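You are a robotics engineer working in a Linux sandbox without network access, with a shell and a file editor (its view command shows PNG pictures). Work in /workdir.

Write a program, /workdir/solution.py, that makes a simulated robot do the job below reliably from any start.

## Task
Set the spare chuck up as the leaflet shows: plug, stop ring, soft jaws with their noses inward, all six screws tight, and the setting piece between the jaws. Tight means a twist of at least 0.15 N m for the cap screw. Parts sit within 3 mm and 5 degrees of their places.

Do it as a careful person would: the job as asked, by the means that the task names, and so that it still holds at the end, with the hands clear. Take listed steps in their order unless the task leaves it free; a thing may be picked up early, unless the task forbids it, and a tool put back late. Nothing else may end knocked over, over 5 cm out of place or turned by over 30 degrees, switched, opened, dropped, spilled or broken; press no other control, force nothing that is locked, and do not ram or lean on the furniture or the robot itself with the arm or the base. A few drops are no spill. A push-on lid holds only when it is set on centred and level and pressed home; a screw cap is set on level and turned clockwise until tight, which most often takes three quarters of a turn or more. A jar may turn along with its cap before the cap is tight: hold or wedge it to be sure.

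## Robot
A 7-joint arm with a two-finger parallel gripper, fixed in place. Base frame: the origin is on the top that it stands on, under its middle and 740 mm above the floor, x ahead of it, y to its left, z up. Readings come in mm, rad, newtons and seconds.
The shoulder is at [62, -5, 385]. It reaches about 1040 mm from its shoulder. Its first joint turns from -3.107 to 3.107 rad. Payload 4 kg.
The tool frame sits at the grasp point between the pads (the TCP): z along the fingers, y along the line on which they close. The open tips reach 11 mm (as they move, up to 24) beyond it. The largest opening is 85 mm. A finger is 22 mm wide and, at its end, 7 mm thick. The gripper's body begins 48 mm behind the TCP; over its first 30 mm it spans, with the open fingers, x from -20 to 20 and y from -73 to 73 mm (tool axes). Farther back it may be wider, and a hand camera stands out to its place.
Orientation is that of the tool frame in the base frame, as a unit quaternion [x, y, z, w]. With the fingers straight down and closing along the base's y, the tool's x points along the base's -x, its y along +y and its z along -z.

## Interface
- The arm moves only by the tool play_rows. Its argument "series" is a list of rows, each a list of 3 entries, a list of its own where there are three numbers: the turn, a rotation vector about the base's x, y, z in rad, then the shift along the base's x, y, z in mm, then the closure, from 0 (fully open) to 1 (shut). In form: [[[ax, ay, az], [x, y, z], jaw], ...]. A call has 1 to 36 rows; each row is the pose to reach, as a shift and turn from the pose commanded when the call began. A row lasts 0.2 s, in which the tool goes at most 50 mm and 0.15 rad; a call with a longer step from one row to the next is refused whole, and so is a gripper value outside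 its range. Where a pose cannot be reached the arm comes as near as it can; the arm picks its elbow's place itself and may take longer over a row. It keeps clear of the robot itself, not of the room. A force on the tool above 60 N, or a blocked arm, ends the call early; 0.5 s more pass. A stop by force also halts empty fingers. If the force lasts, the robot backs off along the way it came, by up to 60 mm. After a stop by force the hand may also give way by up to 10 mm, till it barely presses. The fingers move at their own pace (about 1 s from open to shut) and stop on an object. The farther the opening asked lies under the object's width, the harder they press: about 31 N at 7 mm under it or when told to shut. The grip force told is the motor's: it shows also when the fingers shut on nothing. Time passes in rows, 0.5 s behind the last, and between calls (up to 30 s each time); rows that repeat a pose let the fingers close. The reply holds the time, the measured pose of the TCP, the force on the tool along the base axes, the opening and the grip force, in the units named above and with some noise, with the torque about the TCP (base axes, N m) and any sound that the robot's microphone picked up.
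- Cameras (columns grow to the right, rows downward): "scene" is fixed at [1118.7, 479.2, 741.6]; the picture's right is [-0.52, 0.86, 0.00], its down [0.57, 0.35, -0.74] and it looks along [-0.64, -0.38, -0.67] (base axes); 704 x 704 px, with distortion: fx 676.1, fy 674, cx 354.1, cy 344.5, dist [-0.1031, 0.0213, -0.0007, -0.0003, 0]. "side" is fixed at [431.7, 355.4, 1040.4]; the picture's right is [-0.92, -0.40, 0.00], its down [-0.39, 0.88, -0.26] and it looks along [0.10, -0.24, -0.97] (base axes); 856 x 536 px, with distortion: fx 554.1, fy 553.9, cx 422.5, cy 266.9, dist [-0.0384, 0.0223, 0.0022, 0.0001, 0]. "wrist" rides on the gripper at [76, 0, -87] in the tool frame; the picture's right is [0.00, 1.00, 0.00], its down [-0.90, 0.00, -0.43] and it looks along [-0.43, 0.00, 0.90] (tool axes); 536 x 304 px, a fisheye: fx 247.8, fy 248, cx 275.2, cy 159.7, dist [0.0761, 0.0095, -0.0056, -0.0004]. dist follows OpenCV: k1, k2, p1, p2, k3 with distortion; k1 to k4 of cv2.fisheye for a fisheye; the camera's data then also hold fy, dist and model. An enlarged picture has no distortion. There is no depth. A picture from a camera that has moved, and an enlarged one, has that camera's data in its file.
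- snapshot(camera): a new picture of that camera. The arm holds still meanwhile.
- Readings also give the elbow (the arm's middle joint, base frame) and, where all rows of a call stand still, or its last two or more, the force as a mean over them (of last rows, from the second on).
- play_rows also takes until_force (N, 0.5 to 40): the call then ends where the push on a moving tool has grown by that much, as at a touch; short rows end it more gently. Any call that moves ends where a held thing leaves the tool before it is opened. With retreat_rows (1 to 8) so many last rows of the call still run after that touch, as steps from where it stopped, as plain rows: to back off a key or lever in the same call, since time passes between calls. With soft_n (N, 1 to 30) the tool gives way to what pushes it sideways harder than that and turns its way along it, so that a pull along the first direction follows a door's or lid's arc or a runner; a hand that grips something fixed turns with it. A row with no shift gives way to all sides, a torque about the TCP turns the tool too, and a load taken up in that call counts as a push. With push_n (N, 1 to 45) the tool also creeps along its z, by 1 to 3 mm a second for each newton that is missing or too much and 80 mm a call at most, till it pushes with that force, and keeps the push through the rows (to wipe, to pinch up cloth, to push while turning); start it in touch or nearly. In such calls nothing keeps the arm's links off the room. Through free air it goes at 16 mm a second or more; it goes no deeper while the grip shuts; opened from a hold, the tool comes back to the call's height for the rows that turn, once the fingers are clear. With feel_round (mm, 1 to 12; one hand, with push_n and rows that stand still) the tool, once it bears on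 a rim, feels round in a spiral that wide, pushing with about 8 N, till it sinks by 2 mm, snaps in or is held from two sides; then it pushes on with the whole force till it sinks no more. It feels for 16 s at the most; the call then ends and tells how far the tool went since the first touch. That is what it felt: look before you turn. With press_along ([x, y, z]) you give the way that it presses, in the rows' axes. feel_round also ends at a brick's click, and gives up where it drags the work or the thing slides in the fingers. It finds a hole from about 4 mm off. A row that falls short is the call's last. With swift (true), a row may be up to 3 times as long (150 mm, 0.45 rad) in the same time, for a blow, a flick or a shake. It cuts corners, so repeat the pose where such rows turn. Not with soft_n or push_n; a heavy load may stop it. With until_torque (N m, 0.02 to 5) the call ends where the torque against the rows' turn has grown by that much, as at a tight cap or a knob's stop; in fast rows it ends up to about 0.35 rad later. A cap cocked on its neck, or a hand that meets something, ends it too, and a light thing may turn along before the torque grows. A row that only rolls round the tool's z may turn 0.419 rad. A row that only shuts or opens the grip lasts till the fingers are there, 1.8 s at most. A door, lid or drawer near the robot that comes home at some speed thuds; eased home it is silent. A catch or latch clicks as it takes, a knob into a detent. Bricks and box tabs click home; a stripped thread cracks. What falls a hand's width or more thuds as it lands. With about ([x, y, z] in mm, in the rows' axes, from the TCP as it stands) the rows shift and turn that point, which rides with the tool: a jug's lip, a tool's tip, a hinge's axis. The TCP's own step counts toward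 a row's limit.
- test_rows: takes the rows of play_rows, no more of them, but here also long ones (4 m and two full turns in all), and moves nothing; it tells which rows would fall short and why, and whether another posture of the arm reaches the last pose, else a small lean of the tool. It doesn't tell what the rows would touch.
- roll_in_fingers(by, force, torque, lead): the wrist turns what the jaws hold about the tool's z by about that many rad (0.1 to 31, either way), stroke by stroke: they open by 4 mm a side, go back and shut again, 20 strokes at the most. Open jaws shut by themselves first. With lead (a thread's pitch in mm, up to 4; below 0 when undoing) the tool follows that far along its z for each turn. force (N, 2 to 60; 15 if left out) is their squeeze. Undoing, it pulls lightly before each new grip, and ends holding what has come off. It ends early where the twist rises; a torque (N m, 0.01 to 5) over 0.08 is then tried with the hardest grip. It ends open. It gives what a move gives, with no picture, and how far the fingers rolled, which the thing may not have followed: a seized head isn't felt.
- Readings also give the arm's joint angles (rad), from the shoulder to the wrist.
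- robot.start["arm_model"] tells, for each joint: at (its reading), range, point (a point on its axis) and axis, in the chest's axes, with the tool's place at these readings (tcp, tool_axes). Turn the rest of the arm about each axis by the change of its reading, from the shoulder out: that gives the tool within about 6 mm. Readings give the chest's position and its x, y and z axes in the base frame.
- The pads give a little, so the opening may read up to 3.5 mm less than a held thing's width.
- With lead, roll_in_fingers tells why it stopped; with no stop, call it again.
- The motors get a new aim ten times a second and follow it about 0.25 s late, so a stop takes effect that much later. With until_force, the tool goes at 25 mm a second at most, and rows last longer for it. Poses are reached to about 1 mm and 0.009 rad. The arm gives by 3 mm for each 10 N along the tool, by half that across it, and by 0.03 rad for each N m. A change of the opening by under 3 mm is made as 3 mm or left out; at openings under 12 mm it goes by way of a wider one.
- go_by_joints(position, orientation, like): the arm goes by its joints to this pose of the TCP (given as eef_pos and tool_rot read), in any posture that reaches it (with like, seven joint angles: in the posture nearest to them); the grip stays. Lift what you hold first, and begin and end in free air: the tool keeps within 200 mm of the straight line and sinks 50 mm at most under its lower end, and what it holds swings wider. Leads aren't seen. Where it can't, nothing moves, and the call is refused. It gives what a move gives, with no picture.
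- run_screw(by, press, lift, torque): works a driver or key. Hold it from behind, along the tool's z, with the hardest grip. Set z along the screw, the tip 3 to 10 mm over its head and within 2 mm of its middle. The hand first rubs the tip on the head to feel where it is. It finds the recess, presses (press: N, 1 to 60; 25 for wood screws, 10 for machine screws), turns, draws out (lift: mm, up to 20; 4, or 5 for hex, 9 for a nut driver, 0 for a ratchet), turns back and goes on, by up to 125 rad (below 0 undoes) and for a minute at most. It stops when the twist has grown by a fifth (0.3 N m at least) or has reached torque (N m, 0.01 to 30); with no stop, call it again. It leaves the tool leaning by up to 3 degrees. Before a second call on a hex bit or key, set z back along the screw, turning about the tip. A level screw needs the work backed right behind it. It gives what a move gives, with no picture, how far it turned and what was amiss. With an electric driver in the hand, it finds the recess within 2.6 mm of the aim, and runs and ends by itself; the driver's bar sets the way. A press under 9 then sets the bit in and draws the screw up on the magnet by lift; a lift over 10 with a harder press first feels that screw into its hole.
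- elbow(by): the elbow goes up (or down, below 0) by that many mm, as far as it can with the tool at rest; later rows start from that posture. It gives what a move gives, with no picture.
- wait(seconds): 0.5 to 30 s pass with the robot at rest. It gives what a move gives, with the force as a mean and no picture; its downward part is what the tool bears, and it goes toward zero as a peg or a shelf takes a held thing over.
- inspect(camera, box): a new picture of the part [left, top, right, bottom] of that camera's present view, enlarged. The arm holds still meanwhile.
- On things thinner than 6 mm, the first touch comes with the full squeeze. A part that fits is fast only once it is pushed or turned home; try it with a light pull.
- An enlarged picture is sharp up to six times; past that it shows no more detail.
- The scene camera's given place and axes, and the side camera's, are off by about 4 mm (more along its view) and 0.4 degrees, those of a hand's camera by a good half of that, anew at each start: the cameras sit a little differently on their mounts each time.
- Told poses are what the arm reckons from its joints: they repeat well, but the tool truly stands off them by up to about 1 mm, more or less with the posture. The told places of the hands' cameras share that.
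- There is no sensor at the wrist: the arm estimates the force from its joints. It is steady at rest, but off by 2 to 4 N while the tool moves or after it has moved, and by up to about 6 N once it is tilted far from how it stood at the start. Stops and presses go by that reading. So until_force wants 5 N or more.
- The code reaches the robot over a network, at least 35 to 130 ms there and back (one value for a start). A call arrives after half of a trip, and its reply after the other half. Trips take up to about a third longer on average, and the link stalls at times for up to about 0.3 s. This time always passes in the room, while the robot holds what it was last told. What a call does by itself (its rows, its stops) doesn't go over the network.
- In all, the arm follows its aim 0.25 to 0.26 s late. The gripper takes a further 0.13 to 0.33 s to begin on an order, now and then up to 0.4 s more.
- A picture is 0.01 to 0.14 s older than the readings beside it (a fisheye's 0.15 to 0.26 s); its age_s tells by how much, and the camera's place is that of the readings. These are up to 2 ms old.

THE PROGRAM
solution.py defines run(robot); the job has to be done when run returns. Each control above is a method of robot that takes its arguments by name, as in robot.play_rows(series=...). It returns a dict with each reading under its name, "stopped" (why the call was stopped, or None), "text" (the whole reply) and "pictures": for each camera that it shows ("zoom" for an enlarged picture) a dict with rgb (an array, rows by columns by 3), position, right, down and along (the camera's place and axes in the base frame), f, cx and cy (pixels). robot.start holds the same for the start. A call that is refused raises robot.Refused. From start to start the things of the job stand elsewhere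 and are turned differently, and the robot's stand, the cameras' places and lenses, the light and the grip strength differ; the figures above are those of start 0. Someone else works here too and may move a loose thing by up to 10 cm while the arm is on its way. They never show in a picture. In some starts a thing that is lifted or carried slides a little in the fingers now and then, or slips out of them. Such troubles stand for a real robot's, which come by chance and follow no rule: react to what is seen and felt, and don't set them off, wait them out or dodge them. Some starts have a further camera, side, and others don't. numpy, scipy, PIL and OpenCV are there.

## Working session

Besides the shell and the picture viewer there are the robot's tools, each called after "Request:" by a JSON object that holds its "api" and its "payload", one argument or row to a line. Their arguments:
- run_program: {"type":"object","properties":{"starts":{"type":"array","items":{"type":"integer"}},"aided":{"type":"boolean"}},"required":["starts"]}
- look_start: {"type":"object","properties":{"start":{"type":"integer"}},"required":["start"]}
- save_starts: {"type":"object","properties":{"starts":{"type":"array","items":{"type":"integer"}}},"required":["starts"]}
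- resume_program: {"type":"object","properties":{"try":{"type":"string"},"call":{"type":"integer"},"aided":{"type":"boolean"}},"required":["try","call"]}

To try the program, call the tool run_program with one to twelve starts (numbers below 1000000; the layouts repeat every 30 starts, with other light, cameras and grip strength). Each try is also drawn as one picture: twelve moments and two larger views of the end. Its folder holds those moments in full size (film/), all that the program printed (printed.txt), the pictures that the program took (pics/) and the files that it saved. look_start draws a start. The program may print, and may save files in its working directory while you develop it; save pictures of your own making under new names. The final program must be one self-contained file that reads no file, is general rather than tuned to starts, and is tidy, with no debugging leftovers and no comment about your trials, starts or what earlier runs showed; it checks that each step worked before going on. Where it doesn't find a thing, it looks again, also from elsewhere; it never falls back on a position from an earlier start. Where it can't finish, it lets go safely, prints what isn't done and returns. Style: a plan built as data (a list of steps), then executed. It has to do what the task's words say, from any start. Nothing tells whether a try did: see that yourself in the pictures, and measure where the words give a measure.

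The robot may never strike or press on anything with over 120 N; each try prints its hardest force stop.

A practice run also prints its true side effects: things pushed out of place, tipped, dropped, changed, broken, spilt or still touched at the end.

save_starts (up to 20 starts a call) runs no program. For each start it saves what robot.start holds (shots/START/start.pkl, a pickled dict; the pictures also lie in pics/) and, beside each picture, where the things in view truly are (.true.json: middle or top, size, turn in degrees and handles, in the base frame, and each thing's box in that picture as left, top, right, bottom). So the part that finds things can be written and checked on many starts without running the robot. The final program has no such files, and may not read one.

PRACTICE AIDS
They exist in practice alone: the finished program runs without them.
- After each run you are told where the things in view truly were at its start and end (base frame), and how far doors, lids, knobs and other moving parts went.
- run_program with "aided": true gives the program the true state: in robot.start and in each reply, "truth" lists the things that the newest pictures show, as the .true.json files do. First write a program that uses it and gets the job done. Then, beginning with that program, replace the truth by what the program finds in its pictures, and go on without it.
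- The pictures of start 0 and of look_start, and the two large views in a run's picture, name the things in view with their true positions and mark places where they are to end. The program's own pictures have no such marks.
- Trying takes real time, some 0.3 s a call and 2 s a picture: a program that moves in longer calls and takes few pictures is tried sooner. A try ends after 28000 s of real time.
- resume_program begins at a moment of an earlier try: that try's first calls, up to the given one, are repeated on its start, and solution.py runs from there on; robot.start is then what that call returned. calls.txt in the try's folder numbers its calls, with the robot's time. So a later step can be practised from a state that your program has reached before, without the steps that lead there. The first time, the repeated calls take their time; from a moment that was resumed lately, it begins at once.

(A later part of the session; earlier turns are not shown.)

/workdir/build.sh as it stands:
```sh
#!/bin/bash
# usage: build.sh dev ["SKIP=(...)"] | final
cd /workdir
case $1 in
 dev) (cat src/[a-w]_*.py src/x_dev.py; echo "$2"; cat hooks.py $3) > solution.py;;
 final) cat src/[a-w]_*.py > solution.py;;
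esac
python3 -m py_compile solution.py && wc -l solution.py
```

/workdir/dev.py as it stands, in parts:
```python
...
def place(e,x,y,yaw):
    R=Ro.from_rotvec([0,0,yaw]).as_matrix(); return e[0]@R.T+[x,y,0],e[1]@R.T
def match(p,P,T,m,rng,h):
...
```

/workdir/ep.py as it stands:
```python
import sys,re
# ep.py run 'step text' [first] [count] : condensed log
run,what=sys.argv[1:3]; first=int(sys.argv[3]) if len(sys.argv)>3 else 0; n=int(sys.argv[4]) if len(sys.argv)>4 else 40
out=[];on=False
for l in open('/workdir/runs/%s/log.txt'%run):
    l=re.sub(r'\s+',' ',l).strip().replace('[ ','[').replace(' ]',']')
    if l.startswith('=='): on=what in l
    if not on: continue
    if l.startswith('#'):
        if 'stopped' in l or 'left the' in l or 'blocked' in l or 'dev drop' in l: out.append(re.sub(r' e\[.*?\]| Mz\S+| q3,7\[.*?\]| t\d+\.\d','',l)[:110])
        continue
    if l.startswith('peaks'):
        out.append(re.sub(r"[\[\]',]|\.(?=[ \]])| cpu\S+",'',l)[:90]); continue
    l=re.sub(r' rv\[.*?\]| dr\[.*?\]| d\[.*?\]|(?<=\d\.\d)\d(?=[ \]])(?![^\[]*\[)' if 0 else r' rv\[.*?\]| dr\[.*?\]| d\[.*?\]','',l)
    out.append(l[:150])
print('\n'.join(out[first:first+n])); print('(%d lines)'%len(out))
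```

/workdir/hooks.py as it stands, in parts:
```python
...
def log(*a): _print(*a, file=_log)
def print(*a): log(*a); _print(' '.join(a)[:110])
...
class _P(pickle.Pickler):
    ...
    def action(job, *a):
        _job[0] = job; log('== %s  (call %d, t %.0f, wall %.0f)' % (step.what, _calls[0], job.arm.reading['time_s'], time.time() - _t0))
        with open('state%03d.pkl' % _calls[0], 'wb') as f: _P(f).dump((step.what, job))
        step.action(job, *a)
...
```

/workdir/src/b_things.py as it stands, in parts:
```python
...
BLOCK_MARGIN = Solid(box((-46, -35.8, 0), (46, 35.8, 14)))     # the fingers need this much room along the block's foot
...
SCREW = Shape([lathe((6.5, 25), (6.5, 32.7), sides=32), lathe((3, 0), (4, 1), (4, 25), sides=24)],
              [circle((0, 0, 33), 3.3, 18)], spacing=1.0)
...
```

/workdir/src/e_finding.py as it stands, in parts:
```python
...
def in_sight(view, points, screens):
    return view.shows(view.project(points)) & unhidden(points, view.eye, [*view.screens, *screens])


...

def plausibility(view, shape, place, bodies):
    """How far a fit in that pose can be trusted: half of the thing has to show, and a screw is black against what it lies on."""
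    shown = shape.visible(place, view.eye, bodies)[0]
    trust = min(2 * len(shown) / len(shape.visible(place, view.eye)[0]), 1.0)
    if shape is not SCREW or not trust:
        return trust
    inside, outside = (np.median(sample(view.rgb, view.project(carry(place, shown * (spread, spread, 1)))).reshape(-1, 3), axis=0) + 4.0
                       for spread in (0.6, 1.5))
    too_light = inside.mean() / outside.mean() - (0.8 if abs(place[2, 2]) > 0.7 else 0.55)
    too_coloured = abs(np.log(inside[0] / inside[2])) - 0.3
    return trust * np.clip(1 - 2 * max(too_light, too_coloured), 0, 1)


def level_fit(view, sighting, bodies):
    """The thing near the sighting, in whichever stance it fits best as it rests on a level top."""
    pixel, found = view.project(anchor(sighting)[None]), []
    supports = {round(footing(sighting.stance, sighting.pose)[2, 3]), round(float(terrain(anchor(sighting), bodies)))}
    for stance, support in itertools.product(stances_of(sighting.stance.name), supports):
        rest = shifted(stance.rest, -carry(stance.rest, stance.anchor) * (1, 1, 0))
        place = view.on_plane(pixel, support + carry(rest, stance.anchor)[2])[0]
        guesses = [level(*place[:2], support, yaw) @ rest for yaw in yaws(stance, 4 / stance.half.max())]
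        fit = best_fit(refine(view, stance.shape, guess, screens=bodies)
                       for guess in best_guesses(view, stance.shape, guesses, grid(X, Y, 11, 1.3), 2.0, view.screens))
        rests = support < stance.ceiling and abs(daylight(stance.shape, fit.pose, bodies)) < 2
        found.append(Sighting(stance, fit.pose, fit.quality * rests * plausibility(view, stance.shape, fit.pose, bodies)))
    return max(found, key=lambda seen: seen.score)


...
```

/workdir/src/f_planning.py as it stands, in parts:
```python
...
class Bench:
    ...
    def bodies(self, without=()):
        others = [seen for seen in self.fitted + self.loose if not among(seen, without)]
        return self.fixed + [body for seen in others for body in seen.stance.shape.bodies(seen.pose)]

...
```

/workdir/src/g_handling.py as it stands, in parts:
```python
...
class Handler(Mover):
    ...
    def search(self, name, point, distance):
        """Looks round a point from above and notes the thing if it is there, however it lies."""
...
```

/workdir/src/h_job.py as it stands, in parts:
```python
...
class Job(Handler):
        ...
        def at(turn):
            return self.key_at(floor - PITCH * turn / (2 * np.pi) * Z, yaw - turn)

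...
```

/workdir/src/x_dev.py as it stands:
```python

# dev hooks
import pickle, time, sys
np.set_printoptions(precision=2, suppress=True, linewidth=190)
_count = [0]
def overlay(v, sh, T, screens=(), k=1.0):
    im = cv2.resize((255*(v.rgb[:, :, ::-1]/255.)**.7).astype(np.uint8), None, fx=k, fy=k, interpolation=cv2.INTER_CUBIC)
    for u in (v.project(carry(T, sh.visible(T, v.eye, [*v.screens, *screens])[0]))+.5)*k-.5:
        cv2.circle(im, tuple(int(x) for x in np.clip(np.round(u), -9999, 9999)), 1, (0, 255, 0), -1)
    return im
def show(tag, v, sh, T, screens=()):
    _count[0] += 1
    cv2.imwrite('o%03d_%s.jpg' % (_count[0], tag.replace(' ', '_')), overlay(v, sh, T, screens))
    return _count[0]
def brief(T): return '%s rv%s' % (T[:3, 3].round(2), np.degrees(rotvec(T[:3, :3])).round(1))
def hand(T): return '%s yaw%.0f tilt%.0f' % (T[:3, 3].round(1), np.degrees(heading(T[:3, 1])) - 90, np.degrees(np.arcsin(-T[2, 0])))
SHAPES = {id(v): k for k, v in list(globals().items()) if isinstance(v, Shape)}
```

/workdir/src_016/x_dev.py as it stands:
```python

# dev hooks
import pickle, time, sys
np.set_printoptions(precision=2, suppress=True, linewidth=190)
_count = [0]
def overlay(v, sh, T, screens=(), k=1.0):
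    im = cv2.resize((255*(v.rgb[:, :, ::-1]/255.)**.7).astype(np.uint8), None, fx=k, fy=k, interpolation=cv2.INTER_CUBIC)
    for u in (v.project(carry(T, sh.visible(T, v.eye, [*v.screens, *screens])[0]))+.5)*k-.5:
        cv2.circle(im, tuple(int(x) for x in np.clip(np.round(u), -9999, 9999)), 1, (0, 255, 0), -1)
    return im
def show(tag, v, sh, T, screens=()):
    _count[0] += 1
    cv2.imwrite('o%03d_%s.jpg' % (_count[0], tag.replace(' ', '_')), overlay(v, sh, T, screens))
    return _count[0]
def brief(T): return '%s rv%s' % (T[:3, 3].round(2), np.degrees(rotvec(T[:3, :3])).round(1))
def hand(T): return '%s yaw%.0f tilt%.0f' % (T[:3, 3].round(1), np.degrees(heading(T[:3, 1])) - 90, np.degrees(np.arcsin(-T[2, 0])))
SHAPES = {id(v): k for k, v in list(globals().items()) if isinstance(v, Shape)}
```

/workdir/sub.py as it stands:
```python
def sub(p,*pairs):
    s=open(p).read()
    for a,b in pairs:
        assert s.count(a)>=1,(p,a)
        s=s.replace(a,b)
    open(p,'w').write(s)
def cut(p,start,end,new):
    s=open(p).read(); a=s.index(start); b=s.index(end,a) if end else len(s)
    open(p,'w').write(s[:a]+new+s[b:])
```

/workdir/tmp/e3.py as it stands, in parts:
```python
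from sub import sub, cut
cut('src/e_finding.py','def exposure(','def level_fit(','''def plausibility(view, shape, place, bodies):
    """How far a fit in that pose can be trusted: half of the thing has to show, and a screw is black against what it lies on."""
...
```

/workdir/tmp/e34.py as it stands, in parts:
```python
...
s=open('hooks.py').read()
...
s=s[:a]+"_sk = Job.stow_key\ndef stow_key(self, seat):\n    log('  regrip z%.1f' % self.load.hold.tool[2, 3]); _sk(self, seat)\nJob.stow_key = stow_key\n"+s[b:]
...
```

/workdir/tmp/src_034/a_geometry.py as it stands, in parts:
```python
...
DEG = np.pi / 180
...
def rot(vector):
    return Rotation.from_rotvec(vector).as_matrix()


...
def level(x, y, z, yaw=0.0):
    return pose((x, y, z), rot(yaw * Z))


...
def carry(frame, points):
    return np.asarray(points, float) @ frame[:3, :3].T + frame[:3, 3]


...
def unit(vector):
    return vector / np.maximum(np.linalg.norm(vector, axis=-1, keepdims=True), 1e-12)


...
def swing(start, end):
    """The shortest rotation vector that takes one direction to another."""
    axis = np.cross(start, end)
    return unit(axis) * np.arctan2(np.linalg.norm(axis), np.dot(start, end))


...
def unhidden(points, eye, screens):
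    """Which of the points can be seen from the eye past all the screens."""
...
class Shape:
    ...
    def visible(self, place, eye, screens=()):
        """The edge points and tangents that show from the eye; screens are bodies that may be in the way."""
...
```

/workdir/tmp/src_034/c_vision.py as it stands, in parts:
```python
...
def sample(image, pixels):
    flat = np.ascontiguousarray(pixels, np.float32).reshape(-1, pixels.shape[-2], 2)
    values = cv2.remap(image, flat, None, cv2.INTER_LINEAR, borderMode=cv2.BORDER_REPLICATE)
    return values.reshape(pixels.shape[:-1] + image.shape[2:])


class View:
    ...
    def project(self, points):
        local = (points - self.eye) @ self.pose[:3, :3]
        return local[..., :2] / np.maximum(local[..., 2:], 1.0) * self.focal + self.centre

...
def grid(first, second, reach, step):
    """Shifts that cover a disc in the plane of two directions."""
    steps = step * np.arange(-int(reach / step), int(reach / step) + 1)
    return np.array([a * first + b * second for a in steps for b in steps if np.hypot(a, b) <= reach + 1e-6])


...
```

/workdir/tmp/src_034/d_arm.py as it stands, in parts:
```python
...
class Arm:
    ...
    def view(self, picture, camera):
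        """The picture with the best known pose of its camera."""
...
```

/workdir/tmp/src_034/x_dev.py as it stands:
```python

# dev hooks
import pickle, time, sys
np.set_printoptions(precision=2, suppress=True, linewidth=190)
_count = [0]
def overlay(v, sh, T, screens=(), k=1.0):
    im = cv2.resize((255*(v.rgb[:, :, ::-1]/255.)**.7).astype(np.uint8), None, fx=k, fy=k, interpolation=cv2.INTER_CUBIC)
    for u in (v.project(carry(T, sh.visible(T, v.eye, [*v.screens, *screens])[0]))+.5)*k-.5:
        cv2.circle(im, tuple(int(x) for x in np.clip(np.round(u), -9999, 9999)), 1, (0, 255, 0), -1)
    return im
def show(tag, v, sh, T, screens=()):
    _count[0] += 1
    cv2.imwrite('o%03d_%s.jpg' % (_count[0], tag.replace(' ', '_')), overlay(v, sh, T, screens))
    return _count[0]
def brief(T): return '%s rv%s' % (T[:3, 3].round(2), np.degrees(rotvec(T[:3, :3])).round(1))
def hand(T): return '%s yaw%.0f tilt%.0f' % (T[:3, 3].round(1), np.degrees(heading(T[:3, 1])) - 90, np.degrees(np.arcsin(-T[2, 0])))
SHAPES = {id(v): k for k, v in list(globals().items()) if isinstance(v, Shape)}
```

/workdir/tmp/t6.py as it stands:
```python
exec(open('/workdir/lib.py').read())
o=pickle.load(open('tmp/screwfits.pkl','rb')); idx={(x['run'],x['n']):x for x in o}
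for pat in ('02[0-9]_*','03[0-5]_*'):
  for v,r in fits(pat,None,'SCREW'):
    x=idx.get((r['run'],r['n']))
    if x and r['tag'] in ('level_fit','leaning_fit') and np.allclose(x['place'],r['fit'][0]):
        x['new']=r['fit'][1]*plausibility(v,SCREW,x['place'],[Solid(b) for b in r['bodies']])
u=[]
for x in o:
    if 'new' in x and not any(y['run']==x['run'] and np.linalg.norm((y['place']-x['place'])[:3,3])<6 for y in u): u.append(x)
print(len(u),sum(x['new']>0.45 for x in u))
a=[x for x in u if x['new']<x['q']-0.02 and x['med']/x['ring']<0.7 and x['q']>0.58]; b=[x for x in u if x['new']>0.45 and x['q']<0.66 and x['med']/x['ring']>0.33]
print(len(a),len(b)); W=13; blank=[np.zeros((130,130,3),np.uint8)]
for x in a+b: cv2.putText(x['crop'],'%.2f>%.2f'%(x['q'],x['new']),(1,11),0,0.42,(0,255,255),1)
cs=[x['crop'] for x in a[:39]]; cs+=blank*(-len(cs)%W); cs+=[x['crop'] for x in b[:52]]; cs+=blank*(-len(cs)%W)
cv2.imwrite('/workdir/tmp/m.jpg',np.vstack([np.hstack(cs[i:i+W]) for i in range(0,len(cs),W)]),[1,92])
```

View /workdir/tmp/m.jpg

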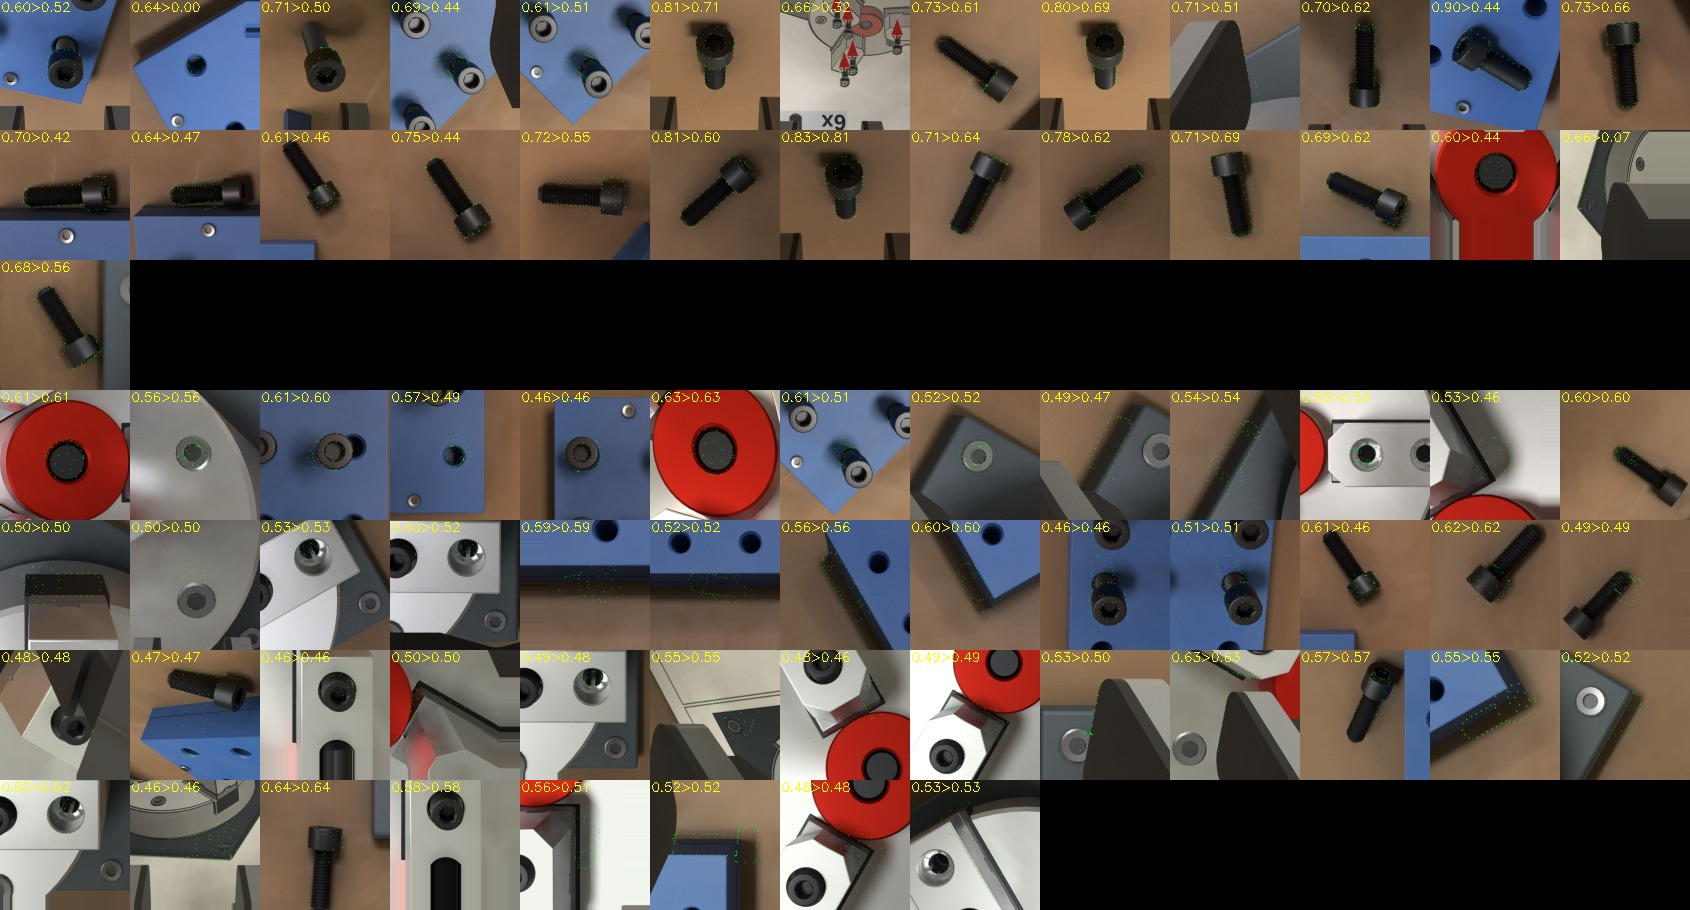

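```bash
cd /workdir; cat > tmp/e4.py <<'EOF'
from sub import sub, cut
cut('src/e_finding.py','def plausibility(','def level_fit(','''def blackness(view, place, screens):
    """How much the picture looks like a screw in that pose: colourless, and far darker than its surroundings."""
    middle = carry(place, SCREW.middle)
    sight_lines = middle - view.eye + grid(*rot(swing(Z, unit(middle - view.eye))).T[:2], 20, 1)
    points = view.eye + 0.94 * sight_lines
    covered = ~unhidden(view.eye + 1.3 * sight_lines, view.eye, SCREW.bodies(place))
    parts = [points[part & in_sight(view, points, screens)] for part in (covered, ~covered)]
    if min(map(len, parts)) < 10:
        return 0.0
    inside, outside = (np.median(sample(view.rgb, view.project(part)), axis=0) + 4.0 for part in parts)
    too_light = inside.mean() / outside.mean() - (0.75 if abs(place[2, 2]) > 0.7 else 0.5)
    too_coloured = abs(np.log(inside[0] / inside[2])) - 0.3
    return np.clip(1 - 2 * max(too_light, too_coloured), 0, 1)


def plausibility(view, shape, place, bodies):
    """How far a fit in that pose can be trusted; half of the thing's edges have to show."""
    shown, whole = (len(shape.visible(place, view.eye, screens)[0]) for screens in ([*view.screens, *bodies], ()))
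    return min(2 * shown / whole, 1.0) * (blackness(view, place, bodies) if shape is SCREW else 1.0)


''')
EOF
PYTHONPATH=$PYTHONPATH:/workdir python3 tmp/e4.py; timeout 570 python3 tmp/t6.py
```

```text
380 196
22 56
```

View /workdir/tmp/m.jpg

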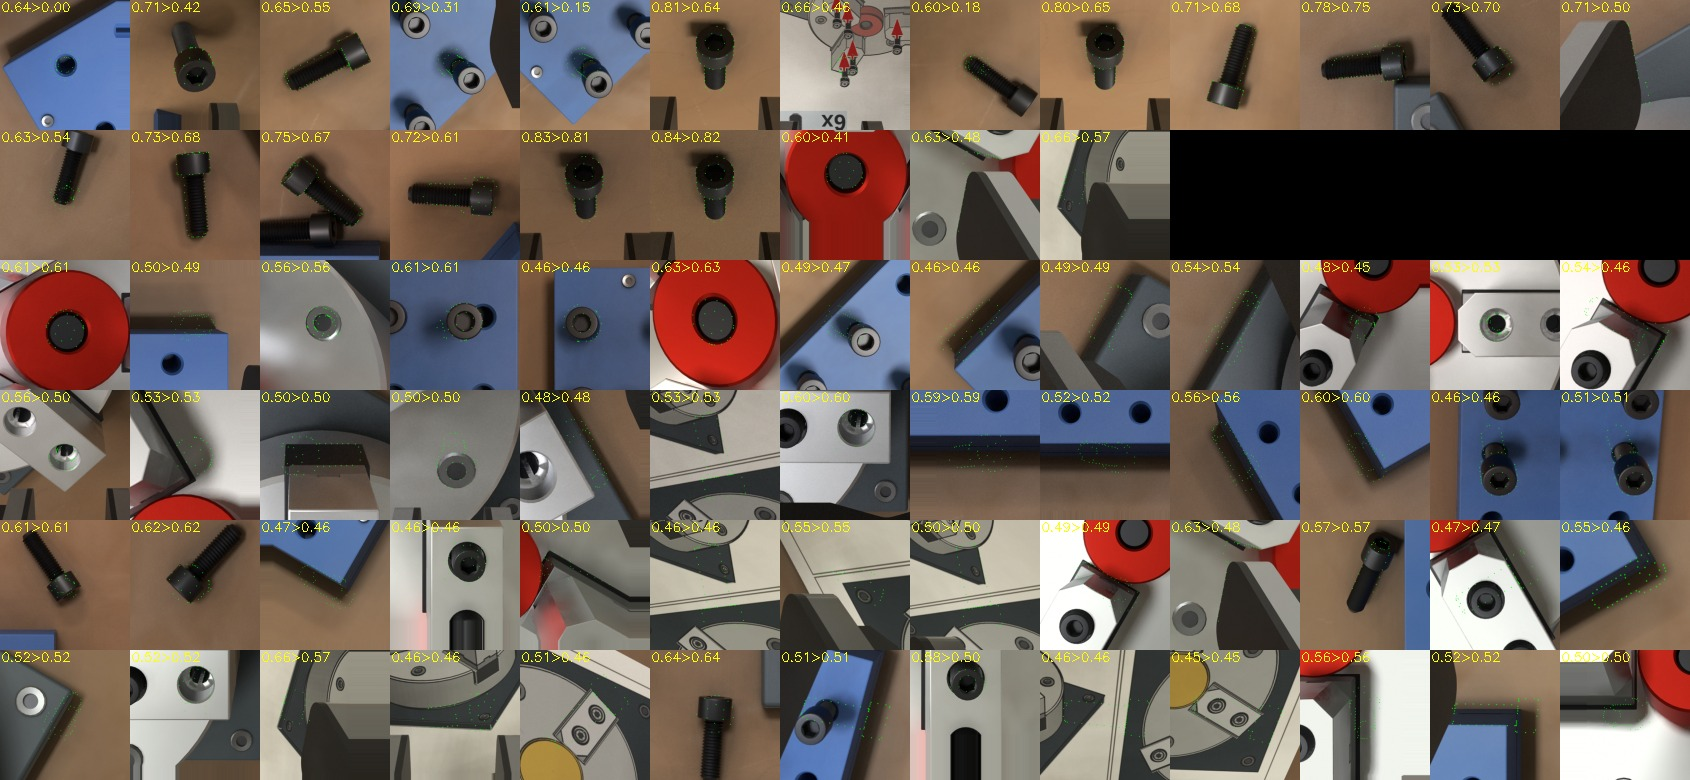

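```bash
cd /workdir; sed -i 's|too_coloured = abs(np.log(inside\[0\] / inside\[2\])) - 0.3|too_coloured = abs(np.log(inside[0] / inside[2])) - 0.5|' src/e_finding.py; sed -i 's/^cv2.imwrite.*//' tmp/t6.py; echo "print([(round(x['q'],2),round(x['new'],2),round(x['med']/x['ring'],2)) for x in a])" >> tmp/t6.py; timeout 570 python3 tmp/t6.py | sed 's/np.float[0-9]*//g'
cat > tmp/margin.py <<'EOF'
_st=PLAN[[s.what for s in PLAN].index("put in screw 6")]
def _with_margin(job,*a):
    if not hasattr(job,'margin'):
        job.margin=1; job.bench.fixed.append(BLOCK_MARGIN.at(level(304.46,114.67,0,0.3*DEG)))
    _st.action(job,*a)
PLAN=[_st._replace(action=_with_margin)]
EOF
./build.sh dev "RESUME=('034_start200',222)" tmp/margin.py
```

```text
380 212
9 69
[((0.64), (0.17), (0.54)), ((0.69), (0.58), (0.28)), ((0.61), (0.39), (0.37)), ((0.66), (0.49), (0.58)), ((0.6), (0.42), (0.36)), ((0.71), (0.5), (0.44)), ((0.6), (0.41), (0.67)), ((0.63), (0.48), (0.35)), ((0.66), (0.57), (0.57))]
2191 solution.py
```

Request:
{"api": "resume_program", "payload": {
  "try": "034_start200",
  "call": 222
}}

```text
start 200: the program ran to its end; ended at 487 s after 49 calls; force stops 0; side effects: none; picture: runs/037_start200/film.png
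truly, at the start (base frame, mm): bore plug middle [850.0, 143.0, 15.0], turned -3.0 degrees; stop ring middle [877.0, 7.0, 8.0], turned -20.0 degrees; setting piece middle [193.0, -91.0, 20.0], turned 3.0 degrees; soft jaw middle [614.0, 150.0, 14.0], turned 40.0 degrees; soft jaw middle [712.0, 25.0, 14.0], turned -180.0 degrees; soft jaw middle [703.0, -61.0, 14.0], turned -56.0 degrees; cap screw middle [337.0, 133.0, 23.0], turned 0.0 degrees; cap screw middle [302.0, 164.0, 5.0], turned 93.0 degrees; cap screw middle [273.0, 133.0, 23.0], turned 0.0 degrees; cap screw middle [337.0, 97.0, 23.0], turned 0.0 degrees; cap screw middle [305.0, 97.0, 23.0], turned 0.0 degrees; cap screw middle [273.0, 97.0, 23.0], turned 0.0 degrees
truly, at the end (base frame, mm): bore plug middle [520.0, -10.0, 69.0], turned -9.0 degrees; stop ring middle [520.0, -10.0, 78.0], turned 172.0 degrees; setting piece middle [193.0, -91.0, 20.0], turned 3.0 degrees; soft jaw middle [470.0, 19.0, 93.0], turned 150.0 degrees; soft jaw middle [570.0, 19.0, 93.0], turned 30.0 degrees; soft jaw middle [520.0, -68.0, 93.0], turned -90.0 degrees; cap screw middle [520.0, -56.0, 95.0], turned -4.0 degrees; cap screw middle [520.0, -84.0, 95.0], turned 20.0 degrees; cap screw middle [584.0, 27.0, 95.0], turned -4.0 degrees; cap screw middle [456.0, 27.0, 95.0], turned -15.0 degrees; cap screw middle [480.0, 13.0, 95.0], turned 0.0 degrees; cap screw middle [560.0, 13.0, 95.0], turned -16.0 degrees; t-handle hex key middle [320.0, -50.0, 64.0], turned 180.0 degrees; leaflet middle [622.0, -275.0, 133.0], turned 178.0 degrees
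The chuck is set up.
```

```bash
cd /workdir; python3 ep.py 037_start200 'put in screw 6' 0 30 | grep -v "search\|peaks" | cut -c1-130; ./build.sh dev "RESUME=('034_start217',159); SKIP=('tighten','key','piece','screw 5','screw 6')"
```

```text
== put in screw 6 (call 222, t 384, wall 1)
plan TOPPLED9 None cpu0.1
push ('[272.3 169.2 26.7] yaw-180 tilt-0', array([357., 169., 27.])) cpu12.8
o004 level_fit SCREW q0.65 at [360.52 193.21 3.87] TOPPLED9<-TOPPLED11 0.67 cpu0.3
o005 leaning_fit SCREW q0.79 at [360.86 192.93 3.82] TOPPLED9<-TOPPLED11 0.67 cpu0.1
plan TOPPLED9 w13 [387. 168.9 29.6] yaw-43 tilt-35 -> TOPPLED11 [700. 70. 0.] drop0 cpu0.3
o006 examine SCREW q0.70 at [360.64 192.93 4.6]
o007 level_fit SCREW q0.74 at [360.56 192.99 3.87] TOPPLED9<-TOPPLED9 1.79 cpu0.6
o008 leaning_fit SCREW q0.84 at [360.89 192.69 3.53] TOPPLED9<-TOPPLED9 1.79 cpu0.1
plan TOPPLED9 w13 [387.7 168.1 28.7] yaw-43 tilt-38 -> TOPPLED11 [700. 70. 0.] drop0 cpu0.4
o009 check_hold SCREW q0.78 at [703.88 65.39 11.39]
plan TOPPLED11 w13 [699.8 70. 48.9] yaw-180 tilt-0 -> SCREW_IN_BLOCK [520. -84. 78.] drop7 cpu0.2
o010 examine SCREW q0.90 at [701.06 68.89 0.]
plan TOPPLED11 w13 [701.1 68.9 48.9] yaw-182 tilt0 -> SCREW_IN_BLOCK [520. -84. 78.] drop7 cpu0.2
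o011 check_hold SCREW q0.80 at [520.15 -84.02 120.67]
o012 confirm SCREW q0.86 at [519.79 -84.11 79.1] gap 0.9
The chuck is set up.
wall 77.14759564399719 cpu 19.446538951
(23 lines)
2185 solution.py
```

Request:
{"api": "resume_program", "payload": {
  "try": "034_start217",
  "call": 159
}}

```text
start 217: the program ran to its end; ended at 433 s after 79 calls; force stops 0; side effects: none; picture: runs/038_start217/film.png
truly, at the start (base frame, mm): bore plug middle [567.0, 606.0, 15.0], turned -152.0 degrees; stop ring middle [721.0, 451.0, 8.0], turned 15.0 degrees; setting piece middle [181.0, 38.0, 20.0], turned 69.0 degrees; soft jaw middle [430.0, 527.0, 14.0], turned 52.0 degrees; soft jaw middle [566.0, 468.0, 14.0], turned -110.0 degrees; soft jaw middle [610.0, 410.0, 14.0], turned 14.0 degrees; cap screw middle [215.0, 262.0, 23.0], turned 45.0 degrees; cap screw middle [192.0, 239.0, 23.0], turned 45.0 degrees; cap screw middle [170.0, 216.0, 23.0], turned 45.0 degrees; cap screw middle [240.0, 236.0, 23.0], turned 45.0 degrees; cap screw middle [218.0, 214.0, 23.0], turned 45.0 degrees; cap screw middle [195.0, 191.0, 23.0], turned 45.0 degrees
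truly, at the end (base frame, mm): bore plug middle [445.0, 290.0, 69.0], turned 22.0 degrees; stop ring middle [445.0, 290.0, 78.0], turned -7.0 degrees; setting piece middle [181.0, 38.0, 20.0], turned 69.0 degrees; soft jaw middle [461.0, 346.0, 93.0], turned 75.0 degrees; soft jaw middle [390.0, 275.0, 93.0], turned -165.0 degrees; soft jaw middle [487.0, 249.0, 93.0], turned -45.0 degrees; cap screw middle [215.0, 262.0, 23.0], turned 45.0 degrees; cap screw middle [374.0, 271.0, 95.0], turned 48.0 degrees; cap screw middle [465.0, 361.0, 95.0], turned 30.0 degrees; cap screw middle [240.0, 236.0, 23.0], turned 45.0 degrees; cap screw middle [401.0, 278.0, 95.0], turned -10.0 degrees; cap screw middle [457.0, 334.0, 95.0], turned 30.0 degrees; t-handle hex key middle [332.0, 120.0, 64.0], turned -135.0 degrees; leaflet middle [627.0, 100.0, 133.0], turned -147.0 degrees
The chuck is set up.
```

```bash
cd /workdir; ./build.sh dev "RESUME=('034_start221',259); SKIP=('piece','screw 2','screw 3','screw 4','screw 5','screw 6')"
```

```text
2185 solution.py
```

Request:
{"api": "resume_program", "payload": {
  "try": "034_start221",
  "call": 259
}}

```text
start 221: the program ran to its end; ended at 866 s after 130 calls; force stops 0; side effects: none; picture: runs/039_start221/film.png
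truly, at the start (base frame, mm): bore plug middle [824.0, 84.0, 15.0], turned -10.0 degrees; stop ring middle [839.0, -6.0, 8.0], turned -99.0 degrees; setting piece middle [246.0, 40.0, 20.0], turned -2.0 degrees; soft jaw middle [638.0, 117.0, 14.0], turned -13.0 degrees; soft jaw middle [745.0, 15.0, 14.0], turned -87.0 degrees; soft jaw middle [728.0, -78.0, 14.0], turned -15.0 degrees; cap screw middle [337.0, 133.0, 23.0], turned 0.0 degrees; cap screw middle [305.0, 133.0, 23.0], turned 0.0 degrees; cap screw middle [273.0, 133.0, 23.0], turned 0.0 degrees; cap screw middle [337.0, 97.0, 23.0], turned 0.0 degrees; cap screw middle [305.0, 97.0, 23.0], turned 0.0 degrees; cap screw middle [273.0, 97.0, 23.0], turned 0.0 degrees
truly, at the end (base frame, mm): bore plug middle [520.0, -10.0, 69.0], turned 175.0 degrees; stop ring middle [520.0, -10.0, 78.0], turned -132.0 degrees; setting piece middle [246.0, 40.0, 20.0], turned -2.0 degrees; soft jaw middle [470.0, 19.0, 93.0], turned 150.0 degrees; soft jaw middle [571.0, 19.0, 93.0], turned 30.0 degrees; soft jaw middle [520.0, -68.0, 93.0], turned -90.0 degrees; cap screw middle [520.0, -84.0, 95.0], turned -19.0 degrees; cap screw middle [456.0, 27.0, 95.0], turned 0.0 degrees; cap screw middle [584.0, 27.0, 95.0], turned -1.0 degrees; cap screw middle [520.0, -56.0, 95.0], turned 0.0 degrees; cap screw middle [480.0, 13.0, 95.0], turned 0.0 degrees; cap screw middle [560.0, 13.0, 89.0], turned 147.0 degrees; t-handle hex key middle [320.0, -50.0, 64.0], turned 180.0 degrees; leaflet middle [607.0, -275.0, 133.0], turned -173.0 degrees; jaw blank carton middle [60.0, -355.0, 42.0], turned 175.0 degrees
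The chuck is set up.
```

```bash
cd /workdir; cat > tmp/slips.py <<'EOF'
import re,glob,numpy as np,collections,sys
rows=[]
for f in sorted(glob.glob('/workdir/runs/0[2-9]*/log.txt')):
    chuck=None; step=''
    for l in open(f):
        if l.startswith('=='): step=l[3:].split('  (')[0]
        m=re.match(r'\s+chuck \[([^\]]*)\]',l)
        if m: chuck=np.array(m.group(1).split(),float)
        if 'held thing left' in l and chuck is not None:
            m=re.search(r'(\w{4})\d* \[([^\]]*)\]',l); p=np.array(m.group(2).split(),float)
            rows.append((re.sub(r' \d|, nose.*','',step),round(np.linalg.norm((p-chuck)[:2])),round(p[2]),m.group(1),f.split('/')[-2]))
by=collections.defaultdict(list)
for r in rows: by[r[0]].append('%d/z%d%s'%(r[1],r[2],'' if r[3]=='go_b' else 'p'))
for k,v in by.items(): print(k,len(v),' '.join(sorted(v,key=lambda s:int(s.split('/')[0]))))
EOF
python3 tmp/slips.py
```

```text
put the plug in the bore 4 129/z82p 160/z132 315/z94p 357/z86p
put in screw 22 62/z176 65/z162 89/z177 125/z177 131/z98 132/z89p 168/z116 169/z105 171/z79 172/z178p 177/z102 178/z40p 180/z40p 196/z77p 196/z66p 212/z95p 242/z77 245/z126 268/z51p 268/z119 269/z95p 286/z95p
put the stop ring on the plug 4 152/z128p 152/z99 328/z147 335/z81p
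set soft jaw 15 166/z83 170/z82 174/z70p 178/z81 179/z80 184/z72p 186/z81 187/z70p 189/z82 199/z81 204/z81 227/z70p 229/z69p 229/z73p 241/z82
put the setting piece between the jaws 1 364/z93p
tighten screw 4 125/z163 125/z161 135/z199 151/z164
```

```bash
cd /workdir; ./build.sh dev "SKIP=('tighten','key back','take the key'); DROPS={'screw':.4,'soft jaw':.35,'plug':.4,'stop ring':.4,'setting piece':.5}; DROP_SPAN=300; SEED=5"
```

```text
2185 solution.py
```

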